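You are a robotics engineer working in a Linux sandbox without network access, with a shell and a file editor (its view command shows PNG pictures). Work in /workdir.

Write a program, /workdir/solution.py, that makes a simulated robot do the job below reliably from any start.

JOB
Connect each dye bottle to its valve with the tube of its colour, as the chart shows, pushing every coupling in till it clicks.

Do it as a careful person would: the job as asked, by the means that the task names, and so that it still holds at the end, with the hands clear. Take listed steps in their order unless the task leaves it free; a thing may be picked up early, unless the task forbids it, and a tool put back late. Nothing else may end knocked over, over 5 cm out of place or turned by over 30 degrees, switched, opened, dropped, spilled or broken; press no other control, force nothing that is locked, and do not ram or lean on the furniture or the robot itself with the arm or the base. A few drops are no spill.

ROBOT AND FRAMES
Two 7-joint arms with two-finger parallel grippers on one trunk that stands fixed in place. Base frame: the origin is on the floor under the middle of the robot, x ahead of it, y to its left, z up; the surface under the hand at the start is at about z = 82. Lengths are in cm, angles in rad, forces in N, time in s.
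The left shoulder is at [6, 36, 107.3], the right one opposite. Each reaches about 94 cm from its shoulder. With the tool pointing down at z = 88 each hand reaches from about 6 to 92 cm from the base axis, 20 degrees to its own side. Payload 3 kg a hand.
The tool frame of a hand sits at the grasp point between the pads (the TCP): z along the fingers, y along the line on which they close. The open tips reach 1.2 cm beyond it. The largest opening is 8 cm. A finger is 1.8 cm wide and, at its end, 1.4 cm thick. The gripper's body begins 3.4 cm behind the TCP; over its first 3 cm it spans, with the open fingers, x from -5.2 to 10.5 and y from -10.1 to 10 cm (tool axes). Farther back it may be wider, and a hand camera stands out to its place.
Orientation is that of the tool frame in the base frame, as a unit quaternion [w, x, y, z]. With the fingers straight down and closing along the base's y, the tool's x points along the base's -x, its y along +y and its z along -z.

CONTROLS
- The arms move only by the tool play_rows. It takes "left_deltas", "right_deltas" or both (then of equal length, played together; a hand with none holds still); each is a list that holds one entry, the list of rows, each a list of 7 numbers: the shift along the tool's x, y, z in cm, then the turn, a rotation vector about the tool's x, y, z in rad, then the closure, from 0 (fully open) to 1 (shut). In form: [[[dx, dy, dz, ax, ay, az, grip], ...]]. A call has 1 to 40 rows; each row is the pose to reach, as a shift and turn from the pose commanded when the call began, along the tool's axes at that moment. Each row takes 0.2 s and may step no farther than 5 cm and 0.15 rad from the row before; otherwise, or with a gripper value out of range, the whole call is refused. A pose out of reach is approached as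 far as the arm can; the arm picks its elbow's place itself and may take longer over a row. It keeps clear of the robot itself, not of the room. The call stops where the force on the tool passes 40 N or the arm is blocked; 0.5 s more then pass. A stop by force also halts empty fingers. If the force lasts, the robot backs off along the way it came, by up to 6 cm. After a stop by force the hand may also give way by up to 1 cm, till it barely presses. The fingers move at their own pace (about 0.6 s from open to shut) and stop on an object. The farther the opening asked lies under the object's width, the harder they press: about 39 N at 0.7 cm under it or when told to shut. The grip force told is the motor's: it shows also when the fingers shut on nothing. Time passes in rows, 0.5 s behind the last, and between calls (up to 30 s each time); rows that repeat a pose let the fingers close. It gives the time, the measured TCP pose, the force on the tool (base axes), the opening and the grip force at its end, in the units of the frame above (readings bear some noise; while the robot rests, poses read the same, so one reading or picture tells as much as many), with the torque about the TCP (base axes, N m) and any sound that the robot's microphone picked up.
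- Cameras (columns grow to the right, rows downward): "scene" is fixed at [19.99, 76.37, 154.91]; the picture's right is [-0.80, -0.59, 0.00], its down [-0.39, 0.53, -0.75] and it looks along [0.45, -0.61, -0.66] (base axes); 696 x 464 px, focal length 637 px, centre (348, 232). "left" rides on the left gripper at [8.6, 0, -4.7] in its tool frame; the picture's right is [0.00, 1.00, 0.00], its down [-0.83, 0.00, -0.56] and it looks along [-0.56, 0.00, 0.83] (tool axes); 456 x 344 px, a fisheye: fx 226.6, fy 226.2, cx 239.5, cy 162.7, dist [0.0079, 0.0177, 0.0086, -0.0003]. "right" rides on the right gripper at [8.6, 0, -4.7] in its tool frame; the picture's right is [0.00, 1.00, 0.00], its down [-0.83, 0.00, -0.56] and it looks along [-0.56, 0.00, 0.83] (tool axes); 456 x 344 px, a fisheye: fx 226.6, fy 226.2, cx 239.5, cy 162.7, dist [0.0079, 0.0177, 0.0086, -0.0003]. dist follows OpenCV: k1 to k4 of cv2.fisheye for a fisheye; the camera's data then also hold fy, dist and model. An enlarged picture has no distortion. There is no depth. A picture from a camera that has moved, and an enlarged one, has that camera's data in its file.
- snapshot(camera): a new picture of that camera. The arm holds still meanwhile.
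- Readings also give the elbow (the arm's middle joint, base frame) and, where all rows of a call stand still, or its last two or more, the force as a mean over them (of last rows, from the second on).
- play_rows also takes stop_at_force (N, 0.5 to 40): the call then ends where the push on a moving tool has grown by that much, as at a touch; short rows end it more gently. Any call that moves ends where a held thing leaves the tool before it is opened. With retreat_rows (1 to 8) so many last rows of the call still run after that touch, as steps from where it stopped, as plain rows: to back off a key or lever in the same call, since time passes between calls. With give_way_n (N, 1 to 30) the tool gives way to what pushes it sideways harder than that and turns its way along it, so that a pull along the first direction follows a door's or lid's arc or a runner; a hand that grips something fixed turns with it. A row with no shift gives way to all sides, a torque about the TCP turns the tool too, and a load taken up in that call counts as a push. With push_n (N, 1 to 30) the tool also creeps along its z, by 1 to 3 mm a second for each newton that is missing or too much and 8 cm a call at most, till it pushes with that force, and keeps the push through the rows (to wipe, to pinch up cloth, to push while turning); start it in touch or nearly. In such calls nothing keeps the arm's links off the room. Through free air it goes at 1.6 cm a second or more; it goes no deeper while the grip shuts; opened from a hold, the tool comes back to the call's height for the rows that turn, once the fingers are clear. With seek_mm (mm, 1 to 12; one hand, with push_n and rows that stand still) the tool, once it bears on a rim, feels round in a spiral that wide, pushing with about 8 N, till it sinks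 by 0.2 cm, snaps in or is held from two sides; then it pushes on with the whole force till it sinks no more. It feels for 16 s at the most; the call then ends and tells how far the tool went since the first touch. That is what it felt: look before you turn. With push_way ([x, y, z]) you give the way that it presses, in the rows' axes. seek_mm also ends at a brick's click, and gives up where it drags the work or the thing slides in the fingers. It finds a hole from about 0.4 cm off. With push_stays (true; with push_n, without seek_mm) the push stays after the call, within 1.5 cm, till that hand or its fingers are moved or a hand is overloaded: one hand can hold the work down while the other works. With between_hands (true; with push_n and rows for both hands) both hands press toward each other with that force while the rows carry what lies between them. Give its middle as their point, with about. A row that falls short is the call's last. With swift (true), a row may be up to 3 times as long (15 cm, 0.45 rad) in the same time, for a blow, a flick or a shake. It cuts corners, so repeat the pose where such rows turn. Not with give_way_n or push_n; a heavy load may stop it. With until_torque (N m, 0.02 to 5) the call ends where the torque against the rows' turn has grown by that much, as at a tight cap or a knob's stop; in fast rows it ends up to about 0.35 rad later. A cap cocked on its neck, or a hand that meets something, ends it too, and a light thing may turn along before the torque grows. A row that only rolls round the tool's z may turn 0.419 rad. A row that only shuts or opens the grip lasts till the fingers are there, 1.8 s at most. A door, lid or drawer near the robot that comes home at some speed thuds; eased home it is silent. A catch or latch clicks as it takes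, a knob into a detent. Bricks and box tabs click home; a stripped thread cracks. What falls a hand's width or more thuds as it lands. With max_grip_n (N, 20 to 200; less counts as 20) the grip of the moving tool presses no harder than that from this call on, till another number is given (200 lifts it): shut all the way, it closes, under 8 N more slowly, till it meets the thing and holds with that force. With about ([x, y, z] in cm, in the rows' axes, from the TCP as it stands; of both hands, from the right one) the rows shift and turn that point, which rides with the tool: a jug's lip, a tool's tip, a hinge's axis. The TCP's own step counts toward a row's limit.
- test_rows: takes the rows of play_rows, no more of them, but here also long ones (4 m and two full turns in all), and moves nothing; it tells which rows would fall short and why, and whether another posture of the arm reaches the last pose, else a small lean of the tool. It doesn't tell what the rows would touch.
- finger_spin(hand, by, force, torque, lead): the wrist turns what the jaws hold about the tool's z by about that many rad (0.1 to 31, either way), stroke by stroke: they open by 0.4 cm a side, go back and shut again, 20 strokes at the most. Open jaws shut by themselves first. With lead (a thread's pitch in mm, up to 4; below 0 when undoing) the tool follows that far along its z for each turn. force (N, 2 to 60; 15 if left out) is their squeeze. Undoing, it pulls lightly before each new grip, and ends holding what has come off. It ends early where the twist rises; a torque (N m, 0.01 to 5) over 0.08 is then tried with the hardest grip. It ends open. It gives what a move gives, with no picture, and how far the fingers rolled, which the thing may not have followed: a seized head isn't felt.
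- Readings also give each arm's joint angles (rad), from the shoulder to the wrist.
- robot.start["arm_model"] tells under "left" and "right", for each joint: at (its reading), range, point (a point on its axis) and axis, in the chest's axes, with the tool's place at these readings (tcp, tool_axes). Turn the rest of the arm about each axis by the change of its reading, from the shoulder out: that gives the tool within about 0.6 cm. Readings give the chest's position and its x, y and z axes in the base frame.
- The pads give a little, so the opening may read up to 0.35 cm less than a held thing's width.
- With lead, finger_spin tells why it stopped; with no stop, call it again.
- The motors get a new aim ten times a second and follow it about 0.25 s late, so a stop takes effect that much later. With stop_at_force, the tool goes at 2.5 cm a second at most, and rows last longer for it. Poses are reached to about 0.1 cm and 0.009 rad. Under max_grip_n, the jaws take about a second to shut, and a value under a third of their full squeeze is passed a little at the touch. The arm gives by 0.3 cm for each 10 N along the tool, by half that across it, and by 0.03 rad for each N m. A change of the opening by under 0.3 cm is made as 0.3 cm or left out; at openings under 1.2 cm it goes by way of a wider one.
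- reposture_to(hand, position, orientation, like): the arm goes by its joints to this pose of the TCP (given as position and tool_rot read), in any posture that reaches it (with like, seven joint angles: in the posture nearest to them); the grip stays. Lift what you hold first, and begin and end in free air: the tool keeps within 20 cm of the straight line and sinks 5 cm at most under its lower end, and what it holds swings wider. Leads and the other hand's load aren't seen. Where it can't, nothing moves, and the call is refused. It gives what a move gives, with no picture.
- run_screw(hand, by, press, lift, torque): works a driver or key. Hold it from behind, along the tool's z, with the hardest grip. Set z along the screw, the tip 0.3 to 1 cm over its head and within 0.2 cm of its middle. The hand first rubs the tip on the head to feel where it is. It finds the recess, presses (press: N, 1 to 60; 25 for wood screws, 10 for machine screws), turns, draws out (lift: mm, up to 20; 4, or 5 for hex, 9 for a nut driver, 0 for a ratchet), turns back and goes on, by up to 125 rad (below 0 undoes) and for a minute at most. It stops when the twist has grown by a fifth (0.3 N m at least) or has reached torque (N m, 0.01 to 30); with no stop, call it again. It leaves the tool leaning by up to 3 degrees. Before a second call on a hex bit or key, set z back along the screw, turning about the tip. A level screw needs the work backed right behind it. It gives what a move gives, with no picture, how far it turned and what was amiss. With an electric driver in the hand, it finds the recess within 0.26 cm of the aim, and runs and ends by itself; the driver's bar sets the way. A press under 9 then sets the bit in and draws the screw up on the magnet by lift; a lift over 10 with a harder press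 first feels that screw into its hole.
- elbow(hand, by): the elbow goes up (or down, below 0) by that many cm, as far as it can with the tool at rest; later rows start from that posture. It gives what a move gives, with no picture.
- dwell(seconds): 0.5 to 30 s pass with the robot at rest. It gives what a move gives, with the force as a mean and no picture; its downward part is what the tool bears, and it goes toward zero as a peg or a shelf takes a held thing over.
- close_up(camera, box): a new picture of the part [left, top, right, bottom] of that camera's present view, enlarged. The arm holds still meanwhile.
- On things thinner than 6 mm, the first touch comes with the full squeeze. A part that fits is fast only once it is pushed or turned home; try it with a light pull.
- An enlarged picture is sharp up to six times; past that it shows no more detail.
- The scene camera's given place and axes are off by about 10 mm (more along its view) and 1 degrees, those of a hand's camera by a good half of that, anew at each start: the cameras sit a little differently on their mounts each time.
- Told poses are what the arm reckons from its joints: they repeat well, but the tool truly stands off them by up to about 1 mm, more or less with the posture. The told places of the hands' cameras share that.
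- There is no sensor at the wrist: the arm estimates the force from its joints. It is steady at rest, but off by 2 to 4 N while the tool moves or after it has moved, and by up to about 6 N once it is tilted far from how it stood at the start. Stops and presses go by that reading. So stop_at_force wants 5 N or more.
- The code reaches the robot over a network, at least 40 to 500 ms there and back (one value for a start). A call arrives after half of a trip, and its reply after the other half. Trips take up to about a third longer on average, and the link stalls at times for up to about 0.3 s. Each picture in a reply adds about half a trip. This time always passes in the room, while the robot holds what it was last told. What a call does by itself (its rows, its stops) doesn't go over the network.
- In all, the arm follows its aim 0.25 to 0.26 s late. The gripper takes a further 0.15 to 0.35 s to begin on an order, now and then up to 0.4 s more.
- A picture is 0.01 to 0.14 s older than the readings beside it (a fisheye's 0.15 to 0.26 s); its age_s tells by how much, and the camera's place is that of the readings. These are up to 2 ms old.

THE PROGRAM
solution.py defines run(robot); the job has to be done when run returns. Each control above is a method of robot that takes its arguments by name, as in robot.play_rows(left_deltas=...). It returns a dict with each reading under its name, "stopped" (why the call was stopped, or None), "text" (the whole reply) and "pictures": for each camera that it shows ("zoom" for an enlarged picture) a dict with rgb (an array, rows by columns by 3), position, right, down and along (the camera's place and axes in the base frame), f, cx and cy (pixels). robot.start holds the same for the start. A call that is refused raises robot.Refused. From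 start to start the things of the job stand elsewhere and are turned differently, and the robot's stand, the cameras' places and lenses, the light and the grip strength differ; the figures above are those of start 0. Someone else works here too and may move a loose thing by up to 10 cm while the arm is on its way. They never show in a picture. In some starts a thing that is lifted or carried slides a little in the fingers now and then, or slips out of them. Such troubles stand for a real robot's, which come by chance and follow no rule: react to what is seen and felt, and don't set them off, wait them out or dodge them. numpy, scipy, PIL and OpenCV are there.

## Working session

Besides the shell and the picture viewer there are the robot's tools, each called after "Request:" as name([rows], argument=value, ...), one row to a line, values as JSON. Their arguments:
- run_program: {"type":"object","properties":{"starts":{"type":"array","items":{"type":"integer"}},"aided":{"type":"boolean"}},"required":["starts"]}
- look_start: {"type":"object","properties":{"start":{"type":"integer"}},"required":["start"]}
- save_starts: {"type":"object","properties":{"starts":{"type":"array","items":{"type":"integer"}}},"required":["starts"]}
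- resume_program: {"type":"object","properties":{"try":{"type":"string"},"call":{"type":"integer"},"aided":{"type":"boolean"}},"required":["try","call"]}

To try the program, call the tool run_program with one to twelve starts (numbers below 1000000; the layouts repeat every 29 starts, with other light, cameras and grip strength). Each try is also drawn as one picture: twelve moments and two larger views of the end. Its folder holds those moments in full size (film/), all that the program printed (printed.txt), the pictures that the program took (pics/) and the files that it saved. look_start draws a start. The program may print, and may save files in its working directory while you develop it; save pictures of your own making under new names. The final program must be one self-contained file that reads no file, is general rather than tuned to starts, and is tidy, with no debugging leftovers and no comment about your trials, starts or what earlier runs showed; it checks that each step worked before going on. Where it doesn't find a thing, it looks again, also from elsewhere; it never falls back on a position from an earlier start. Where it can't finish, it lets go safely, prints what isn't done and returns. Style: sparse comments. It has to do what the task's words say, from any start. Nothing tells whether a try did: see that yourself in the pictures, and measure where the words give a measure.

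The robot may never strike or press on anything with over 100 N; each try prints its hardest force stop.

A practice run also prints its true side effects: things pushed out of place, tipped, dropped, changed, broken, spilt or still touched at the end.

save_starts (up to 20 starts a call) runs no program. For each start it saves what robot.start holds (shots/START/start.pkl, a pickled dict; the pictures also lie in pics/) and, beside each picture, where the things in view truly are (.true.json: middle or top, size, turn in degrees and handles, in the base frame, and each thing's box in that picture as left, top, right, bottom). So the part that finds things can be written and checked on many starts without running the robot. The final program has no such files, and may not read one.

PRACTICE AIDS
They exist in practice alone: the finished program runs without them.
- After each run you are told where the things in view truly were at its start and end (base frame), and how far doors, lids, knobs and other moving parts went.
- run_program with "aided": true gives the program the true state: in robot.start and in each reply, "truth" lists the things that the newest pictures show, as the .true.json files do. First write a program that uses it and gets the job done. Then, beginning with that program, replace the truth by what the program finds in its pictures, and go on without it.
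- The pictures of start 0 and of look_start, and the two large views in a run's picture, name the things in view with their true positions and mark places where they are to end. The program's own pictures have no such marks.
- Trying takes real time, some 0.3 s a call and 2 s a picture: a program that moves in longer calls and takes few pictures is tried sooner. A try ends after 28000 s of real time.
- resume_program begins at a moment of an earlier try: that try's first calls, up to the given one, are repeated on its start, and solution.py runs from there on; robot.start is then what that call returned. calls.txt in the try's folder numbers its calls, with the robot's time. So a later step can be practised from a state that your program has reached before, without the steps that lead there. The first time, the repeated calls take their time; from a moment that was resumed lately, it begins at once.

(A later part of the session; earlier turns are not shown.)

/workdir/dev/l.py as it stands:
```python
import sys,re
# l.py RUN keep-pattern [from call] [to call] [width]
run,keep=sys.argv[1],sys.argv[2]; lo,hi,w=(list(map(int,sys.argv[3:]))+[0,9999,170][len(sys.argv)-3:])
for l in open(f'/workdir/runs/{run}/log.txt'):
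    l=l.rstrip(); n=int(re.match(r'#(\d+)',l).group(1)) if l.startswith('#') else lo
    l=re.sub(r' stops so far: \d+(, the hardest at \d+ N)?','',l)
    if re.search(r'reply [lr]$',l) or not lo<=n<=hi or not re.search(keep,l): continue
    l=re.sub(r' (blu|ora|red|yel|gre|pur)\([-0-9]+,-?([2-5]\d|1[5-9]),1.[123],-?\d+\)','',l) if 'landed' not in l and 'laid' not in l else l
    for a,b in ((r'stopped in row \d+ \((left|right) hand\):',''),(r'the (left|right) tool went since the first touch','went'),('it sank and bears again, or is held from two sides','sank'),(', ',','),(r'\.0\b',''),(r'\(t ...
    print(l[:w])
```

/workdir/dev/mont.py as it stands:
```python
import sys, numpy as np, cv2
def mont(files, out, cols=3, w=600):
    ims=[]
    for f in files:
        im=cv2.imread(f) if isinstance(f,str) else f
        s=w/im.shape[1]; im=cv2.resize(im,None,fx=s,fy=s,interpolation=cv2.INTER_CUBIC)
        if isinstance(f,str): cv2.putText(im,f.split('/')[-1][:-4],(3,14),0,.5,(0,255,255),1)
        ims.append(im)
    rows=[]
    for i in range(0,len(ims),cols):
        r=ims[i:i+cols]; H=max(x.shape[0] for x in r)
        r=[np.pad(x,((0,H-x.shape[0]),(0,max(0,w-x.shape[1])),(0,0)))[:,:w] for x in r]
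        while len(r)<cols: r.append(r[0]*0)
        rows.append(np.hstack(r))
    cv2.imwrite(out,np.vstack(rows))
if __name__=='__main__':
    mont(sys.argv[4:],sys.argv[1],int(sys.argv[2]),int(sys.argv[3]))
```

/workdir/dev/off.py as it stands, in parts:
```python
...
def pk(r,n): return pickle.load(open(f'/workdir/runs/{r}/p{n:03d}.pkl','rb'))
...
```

View /workdir/pics/m.png

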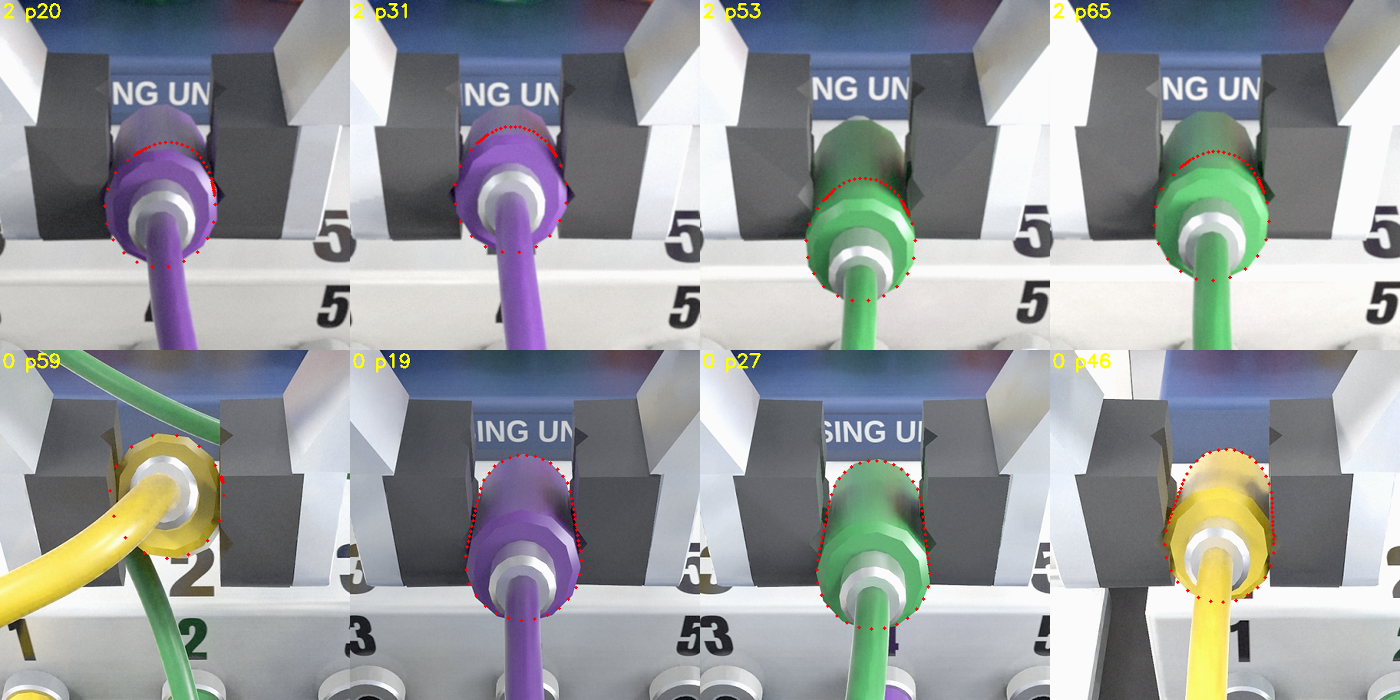

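```bash
cd /workdir && python dev/l.py 020_start13 "." 66 112 200 | cut -c1-200 | grep -v "survey\|side" | head -40; echo ==== 27; python dev/l.py 020_start27 "TROUBLE|reply|track|rough" 0 90 140; echo ==== 18; python dev/l.py 020_start18 "TROUBLE|reply|seen|ADVANCE|near|touch|width|push|landed|hold" 44 999 150 | tail -42
```

```text
#66 p21 t110 seen green [56.1,-31.07,83.07] [1,.02,0] [7.13,-38.04,-1.48] 0 [4.53,4.53] TRUE ([56.4,-30.8,83.2],1,0)
#66 p21 t110 seen green [56.01,-27.07,83.04] [1,-.01,-.01] [7.04,-34.04,-1.51] 0 [0,0] TRUE ([56.3,-26.8,83.2],1,0)
#66 p21 t110 ADVANCE green [1,9] left 1 0 TRUE ([56.3,-26.8,83.2],1,0) ([56.4,-30.8,83.2],1,0)
#68 p22 t113 spot [-8,5,-.9] .35
#71 p23 t118 near green [55.85,-26.98,83.4] [1,.02,-.01] .98 TRUE ([56.3,-26.8,83.2],1,0)
#74 p23 t124 touch left 0 .05 [.02,.35,0] 2.22 True [0,-.03,-.16]
#75 p23 t125 width 1.28
#78 p23 t136 top [-8.24,12.91,34.31] [-8.01,13,-.9] gre(-15,16,2.4,9) gre(-7,13,36.4,0)
#79 p23 t140 landed [-7.98,13.04,9.43] blu(4,38,1.2,-3) blu(4,42,1.2,-3) gre(-4,16,.7,30) gre(-7,13,11.2,0) ora(4,30,1.2,-3) ora(4,34,1.2,-3) red(7,-26,1.2,6) red(7,-30,1.2,5) yel(3,22,1.2,-3) yel(3,2
#81 p24 t141 track [.19,-.15,.15] .07 [0,2,4,5,9,10,11] 11 3
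#84 p24 t150 hold [-.03,.11,-.06] [.2,-1.5,22.1]
#85 p25 t150 track [.02,-.02,0] .07 [0,2,4,5,9,10,11] 11 3
#87 p25 t152 TROUBLE the left hand can't reach [44.7 13.1 93.7] gre(-4,15,.6,36) gre(-6,6,11.6,0)
#98 p25 t176 TROUBLE the right hand can't reach [ 34. -46. 108.] gre(-13,-6,.7,-51)
#102 p25 t179 TROUBLE the right hand can't reach [ 34. -46. 108.] gre(-13,-6,.7,-51)
#106 p25 t182 TROUBLE the right hand can't reach [ 34. -46. 108.] gre(-13,-6,.7,-51)
#110 p25 t186 TROUBLE the right hand can't reach [ 34. -46. 108.] gre(-13,-6,.7,-51)
==== 27
#1 p0 t2 rough [67.5,-2,84.6] .85
#49 p18 t84 track [.06,-.12,.04] -.35 [0,1,2,3,4,5,6,7,11] 12 2
#49 p18 t84 TROUBLE the unit is not where it was
#59 p19 t104 rough [68,-4,84.6] .85
#62 p20 t109 track [-.53,.54,.09] -.35 [0,1,2,3,4,5,6,7,8,9,10,11] 12 6
#80 p24 t140 track [.03,.03,0] -.25 [0,1,2,3,4,5,6,7,11] 12 2
#80 p24 t140 TROUBLE the unit is not where it was
#90 p25 t163 rough [68,-4,84.6] .83
==== 18
#102 p27 t218 TROUBLE the left hand was stopped: the held thing left the tool
#106 p28 t229 seen green [66.89,-3.39,82.95] [.18,.98,-.04] [-2.19,9.58,-1.66] 0 [None,None] TRUE ([67.2,-3.2,82.7],83,0)
#108 p29 t232 seen green [66.89,-3.45,82.9] [.08,1,0] [-2.19,9.53,-1.7] 0 [None,None] TRUE ([67.2,-3.2,82.7],83,0)
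#108 p29 t232 seen green [62.18,-16.92,82.9] [-.69,-.72,.03] [-6.85,-3.97,-1.7] .79 [None,None] TRUE ([67.2,-3.2,82.7],83,0)
#108 p29 t232 seen green [61.57,-17.64,82.91] [-.52,-.85,-.08] [-7.46,-4.69,-1.69] 0 [None,None] TRUE ([67.2,-3.2,82.7],83,0)
#110 p30 t236 seen green [67,-3.4,82.85] [.15,.99,-.01] [-2.09,9.58,-1.75] 0 [None,None] TRUE ([67.2,-3.2,82.7],83,0)
#112 p31 t239 seen green [67.05,-3.13,82.85] [.06,1,.04] [-2.04,9.85,-1.75] .16 [None,None] TRUE ([67.2,-3.2,82.7],83,0)
#117 p33 t250 ADVANCE green [1] left None 8 TRUE ([76.6,-15.1,90.8],0,0) ([67.2,-3.2,82.7],83,0)
#125 p34 t270 touch left 8 .59 [.52,.35,0] 3.82 True [-.1,-.05,-.12]
#126 p34 t273 width 0
#126 p34 t273 TROUBLE the green tube is not in the fingers as it should be gre(-2,10,.7,83)
#132 p35 t287 seen green [66.96,-3.39,82.87] [.12,.99,-.02] [-2.12,9.58,-1.73] 0 [None,None] TRUE ([67.2,-3.2,82.7],83,0)
#132 p35 t287 seen green [64.25,-13.56,82.85] [.76,.65,0] [-4.79,-.6,-1.76] .96 [2.39,2.39] TRUE ([67.2,-3.2,82.7],83,0)
#132 p35 t287 ADVANCE green [1] left 1 0 TRUE ([76.6,-15.1,90.8],0,0) ([67.2,-3.2,82.7],83,0)
#135 p36 t291 near green [64.34,-13.5,82.55] [.84,.55,-.07] .11 TRUE ([67.2,-3.2,82.7],83,0)
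#135 p36 t291 TROUBLE the green coupling is not as it seemed gre(-2,10,.7,83)
#139 p37 t304 seen green [66.96,-3.41,82.92] [.14,.99,0] [-2.12,9.57,-1.69] 0 [None,None] TRUE ([67.2,-3.2,82.7],83,0)
#139 p37 t304 seen green [63.3,-15.77,82.84] [.78,.62,.01] [-5.73,-2.81,-1.76] 1.29 [2.1,2.1] TRUE ([67.2,-3.2,82.7],83,0)
#139 p37 t304 seen green [61.64,-17.49,82.96] [-.58,-.81,.04] [-7.39,-4.54,-1.65] .63 [None,None] TRUE ([67.2,-3.2,82.7],83,0)
#139 p37 t304 ADVANCE green [1] left 1 0 TRUE ([76.6,-15.1,90.8],0,0) ([67.2,-3.2,82.7],83,0)
#142 p38 t309 near green [63.37,-15.64,83.01] [.78,.62,.09] .1 TRUE ([67.2,-3.2,82.7],83,0)
#142 p38 t309 TROUBLE the green coupling is not as it seemed gre(-2,10,.7,83)
#146 p39 t321 seen green [66.94,-3.41,82.88] [.11,.99,0] [-2.14,9.57,-1.72] 0 [None,None] TRUE ([67.2,-3.2,82.7],83,0)
#146 p39 t321 seen green [63.66,-14.97,82.86] [.79,.61,.02] [-5.38,-2.01,-1.74] 1.58 [.64,.64] TRUE ([67.2,-3.2,82.7],83,0)
#148 p40 t324 seen green [66.96,-3.4,82.93] [.14,.99,0] [-2.12,9.58,-1.67] 0 [None,None] TRUE ([67.2,-3.2,82.7],83,0)
#148 p40 t324 seen green [63.13,-16.13,82.85] [-.8,-.6,-.01] [-5.91,-3.16,-1.75] 3.18 [None,None] TRUE ([67.2,-3.2,82.7],83,0)
#148 p40 t324 seen green [61.64,-17.71,82.93] [-.53,-.84,-.08] [-7.39,-4.76,-1.67] .45 [None,None] TRUE ([67.2,-3.2,82.7],83,0)
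#154 p42 t340 seen green [66.96,-3.41,82.85] [.09,1,0] [-2.13,9.56,-1.75] 0 [None,None] TRUE ([67.2,-3.2,82.7],83,0)
#160 p44 t355 seen green [67.05,-3.21,82.83] [.06,1,.04] [-2.04,9.76,-1.78] .16 [None,None] TRUE ([67.2,-3.2,82.7],83,0)
#160 p44 t355 ADVANCE green [1] left 1 0 TRUE ([76.6,-15.1,90.8],0,0) ([67.2,-3.2,82.7],83,0)
#163 p45 t361 near green [63.16,-15.01,83.79] [.69,.7,-.2] .31 TRUE ([67.2,-3.2,82.7],83,0)
#163 p45 t361 TROUBLE the green coupling is not as it seemed gre(-2,10,.7,83)
#167 p46 t373 seen green [66.88,-3.49,82.92] [.11,.99,.01] [-2.2,9.49,-1.69] 0 [None,None] TRUE ([67.2,-3.2,82.7],83,0)
#167 p46 t373 seen green [63.56,-15.33,82.82] [.79,.61,.03] [-5.48,-2.36,-1.78] 1.1 [.92,.92] TRUE ([67.2,-3.2,82.7],83,0)
#169 p47 t376 seen green [66.91,-3.43,82.91] [.1,.99,0] [-2.17,9.55,-1.7] 0 [None,None] TRUE ([67.2,-3.2,82.7],83,0)
#169 p47 t376 seen green [63.01,-16.14,82.86] [-.79,-.62,0] [-6.02,-3.18,-1.75] 2.93 [None,None] TRUE ([67.2,-3.2,82.7],83,0)
#169 p47 t376 seen green [61.63,-17.55,82.94] [-.52,-.85,-.08] [-7.4,-4.6,-1.66] .11 [None,None] TRUE ([67.2,-3.2,82.7],83,0)
#171 p48 t380 seen green [66.98,-3.41,82.85] [.09,1,0] [-2.11,9.56,-1.75] 0 [None,None] TRUE ([67.2,-3.2,82.7],83,0)
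#177 p50 t395 seen green [67.04,-3.11,82.87] [.05,1,.03] [-2.04,9.86,-1.73] .03 [None,None] TRUE ([67.2,-3.2,82.7],83,0)
#180 p51 t402 ADVANCE green [1] left 1 0 TRUE ([76.6,-15.1,90.8],0,0) ([67.2,-3.2,82.7],83,0)
#183 p52 t411 near green [63.33,-15.3,83.57] [.74,.55,-.39] .31 TRUE ([67.2,-3.2,82.7],83,0)
#183 p52 t411 TROUBLE the green coupling is not as it seemed gre(-2,10,.7,83)
```

```bash
cd /workdir && python dev/l.py 020_start24 "TROUBLE|reply|seen|ADVANCE|near|touch|width|push|landed|hold|track|gauge|rough" 44 999 130 | head -48; python - <<'E'
exec(open('/workdir/dev/off.py').read())
ims=[]
for r,n in (('020_start18',28),('020_start18',35),('020_start18',36),('020_start27',18),('020_start0',71),('020_start0',72)):
    d=pk(r,n); k,p=list(d['pictures'].items())[0]; ims.append(np.ascontiguousarray(p['rgb'][:,:,::-1] if k=='scene' else p['rgb'][::-1,::-1,::-1]))
mont(ims,'/workdir/pics/m.png',3,480)
for n in (25,):
    d=pk('020_start13',n); print({k:v for k,v in d.items() if 'joint' in k or 'position' in k or 'elbow' in k})
E
```

```text
#45 p16 t68 landed [-5.87,-13.43,9.34] blu(3,35,1.1,-1) blu(3,39,1.1,-1) gre(12,-34,1.1,-1) gre(12,-38,1.1,-1) ora(3,27,1.1,-1) or
#47 p17 t70 track [.11,-.17,-.31] .09 [0,1,2,4,5,6,7,11] 12 3
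#50 p17 t80 hold [.03,.04,.28] [-.5,1.1,21.8]
#51 p18 t80 track [.03,.01,0] .04 [0,1,2,4,5,6,7,11] 12 3
#53 p19 t82 gauge purple [51.17,-10.41,92.02] [.95,-.01,-.32] .96 [1.73,-.1,-.83] [1,0,.02] 1.28
#56 p19 t91 reply r went: [1,.01,.02] heard: snap sank
#56 p19 t91 push True [1.48,.03,.01] purple [51.5,-10.2,85.26]
#63 p20 t104 seen green [65.96,-45.76,82.73] [1,-.01,-.01] [11.6,-37.55,-1.66] 0 [None,3.88] TRUE ([66,-45.6,83.2],-1,0)
#63 p20 t104 seen green [66.08,-41.72,82.69] [1,-.01,-.02] [11.72,-33.52,-1.7] 0 [None,0] TRUE ([66.1,-41.6,83.2],-1,0)
#63 p20 t104 ADVANCE green [1,9] right 9 0 TRUE ([66.1,-41.6,83.2],-1,0) ([66,-45.6,83.2],-1,0)
#68 p22 t112 near green [65.98,-41.68,83] [1,-.02,.01] .95 TRUE ([66.1,-41.6,83.2],-1,0)
#71 p22 t117 touch right 0 0 [-.02,.35,0] 3.02 True [-.01,0,.27]
#72 p22 t119 width 1.28
#76 p22 t134 landed [-6.02,14.43,9.48] blu(3,35,1.4,-1) blu(3,39,1.4,-1) gre(-1,14,.9,18) gre(-5,15,11.3,0) ora(3,27,1.4,-1) ora(3
#78 p23 t136 track [.03,-.16,0] -.01 [0,1,2,4,5,6,7,11] 11 4
#81 p23 t144 hold [.04,-.07,.29] [.6,-1.5,19.9]
#82 p24 t144 track [.01,0,0] .01 [0,1,2,4,5,6,7,11] 11 4
#84 p25 t146 gauge green [49.8,-10.57,92.28] [.9,.07,-.43] 1 [.3,-.08,-1.05] [.99,.06,-.1] 1.3 TRUE ([50.2,-10.3,92.5],1,17)
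#87 p25 t159 reply r went: [1.04,.09,.07] sank
#87 p25 t159 push False [.8,.23,.03] green [60.47,-10.15,91.63] TRUE ([60.9,-10,90.8],-3,-1)
#93 p26 t167 track [-.14,-.02,0] -.43 [0,1,2,4,5,6,7,11] 11 4
#95 p27 t169 gauge green [49.28,-10.55,92.3] [.89,.05,-.45] 1 [-.06,-.07,-1.18] [.99,.05,-.11] 1.28 TRUE ([49.6,-10.3,92.4],0,22)
#98 p27 t179 reply r went: [1.39,.19,.08] sank
#98 p27 t179 push False [1.2,.2,.02] green [61.04,-10.28,91.78] TRUE ([61.2,-10.1,90.8],-2,0)
#99 p27 t181 reply r heard: snap the force on the tool passed its limit at 40 N 
#106 p28 t196 seen green [50.52,-.6,83.13] [.29,.96,-.03] [-3.76,7.77,-1.26] 0 [2.26,2.26] TRUE ([50.6,-.2,82.7],74,0)
#106 p28 t196 ADVANCE green [1] left 1 0 TRUE ([61.4,-10.1,90.8],-1,0) ([50.6,-.2,82.7],74,0)
#109 p29 t200 near green [50.51,-.59,82.93] [.26,.96,-.01] 1 TRUE ([50.6,-.2,82.7],74,0)
#112 p29 t206 touch left 0 2.31 [.47,.35,0] 4.84 True [0,-.05,-.17]
#113 p29 t208 width 1.28
#116 p30 t211 track [.09,.24,.31] .2 [0,1,2,4,5,10,11] 10 2
#116 p30 t211 TROUBLE the unit is not where it was blu(3,35,1.4,-1) blu(3,39,1.4,-1) gre(-4,7,11.9,5) ora(3,27,1.4,-1) ora(3,31,1.
#125 p31 t227 rough [55,-9,84.6] .76
#128 p32 t230 track [-.52,.5,-.22] .25 [0,1,2,4,5,7,8,10] 10 6
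#132 p33 t237 seen green [51.91,.7,83.1] [.47,.88,-.01] [-2.53,9.22,-1.28] 0 [2.61,2.61] TRUE ([52.1,1,82.7],63,0)
#132 p33 t237 ADVANCE green [1] left 1 0 TRUE ([61.4,-10.1,90.8],-1,-1) ([52.1,1,82.7],63,0)
#135 p34 t241 near green [51.86,.68,83.03] [.45,.89,0] 1 TRUE ([52.1,1,82.7],63,0)
#138 p34 t246 touch left 0 2.61 [.27,.35,0] 4.84 False [.01,-.06,-.28]
#139 p34 t248 width 1.51
#139 p34 t248 TROUBLE the green tube is not in the fingers as it should be blu(3,35,1.4,-1) blu(3,39,1.4,-1) gre(-2,10,1,33) gre(7
#145 p35 t260 seen green [52.46,1.45,83.11] [.33,.94,-.02] [-1.98,9.96,-1.28] 0 [3.08,3.08] TRUE ([52.5,1.7,83],56,17)
#145 p35 t260 seen green [49.28,-12.74,83.01] [.81,.59,-.01] [-5.22,-4.21,-1.38] 1.33 [4.11,4.11] TRUE ([61.4,-10.1,90.8],-1,-1)
#147 p36 t262 seen green [52.44,1.38,83.05] [.31,.95,-.01] [-2,9.89,-1.33] 0 [2.99,2.99] TRUE ([52.5,1.7,83],56,17)
#149 p37 t265 seen green [52.44,1.22,83.1] [.28,.96,0] [-2,9.74,-1.29] 0 [3.23,3.23] TRUE ([52.5,1.7,83],56,17)
#149 p37 t265 seen green [46.78,-16.22,82.94] [-.91,-.41,-.04] [-7.73,-7.68,-1.45] 1 [None,None] TRUE ([61.4,-10.1,90.8],-1,-1)
#151 p38 t268 seen green [52.38,1.02,83.08] [.25,.97,0] [-2.06,9.53,-1.3] 0 [3.48,3.48] TRUE ([52.5,1.7,83],56,17)
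#156 p40 t275 ADVANCE green [1] left 1 0 TRUE ([61.4,-10.1,90.8],-1,-1) ([52.5,1.7,83],56,17)
#159 p41 t283 near green [48.89,-12.3,83.75] [.87,.49,-.05] .22 TRUE ([52.5,1.7,83],56,17)
{'left_position': [42.51, 13.23, 94.55], 'left_joint angles': [1.915, -0.93, -1.347, 2.662, -1.459, 1.079, 1.574], 'left_elbow': [21.7, 56.11, 127.72], 'right_position': [51.6, -1.15, 89.31], 'right_joint angles': [2.847, -0.634, -2.023, 2.368, 0.967, -0.414, -2.201], 'right_elbow': [28.81, -35.22, 130.58], 'chest position': [-0.04, 0.0, 107.3], "left joints allow a turn about the tool's z of": [5.061, -0.524], "right joints allow a turn about the tool's z of": [4.538, 0.0]}
```

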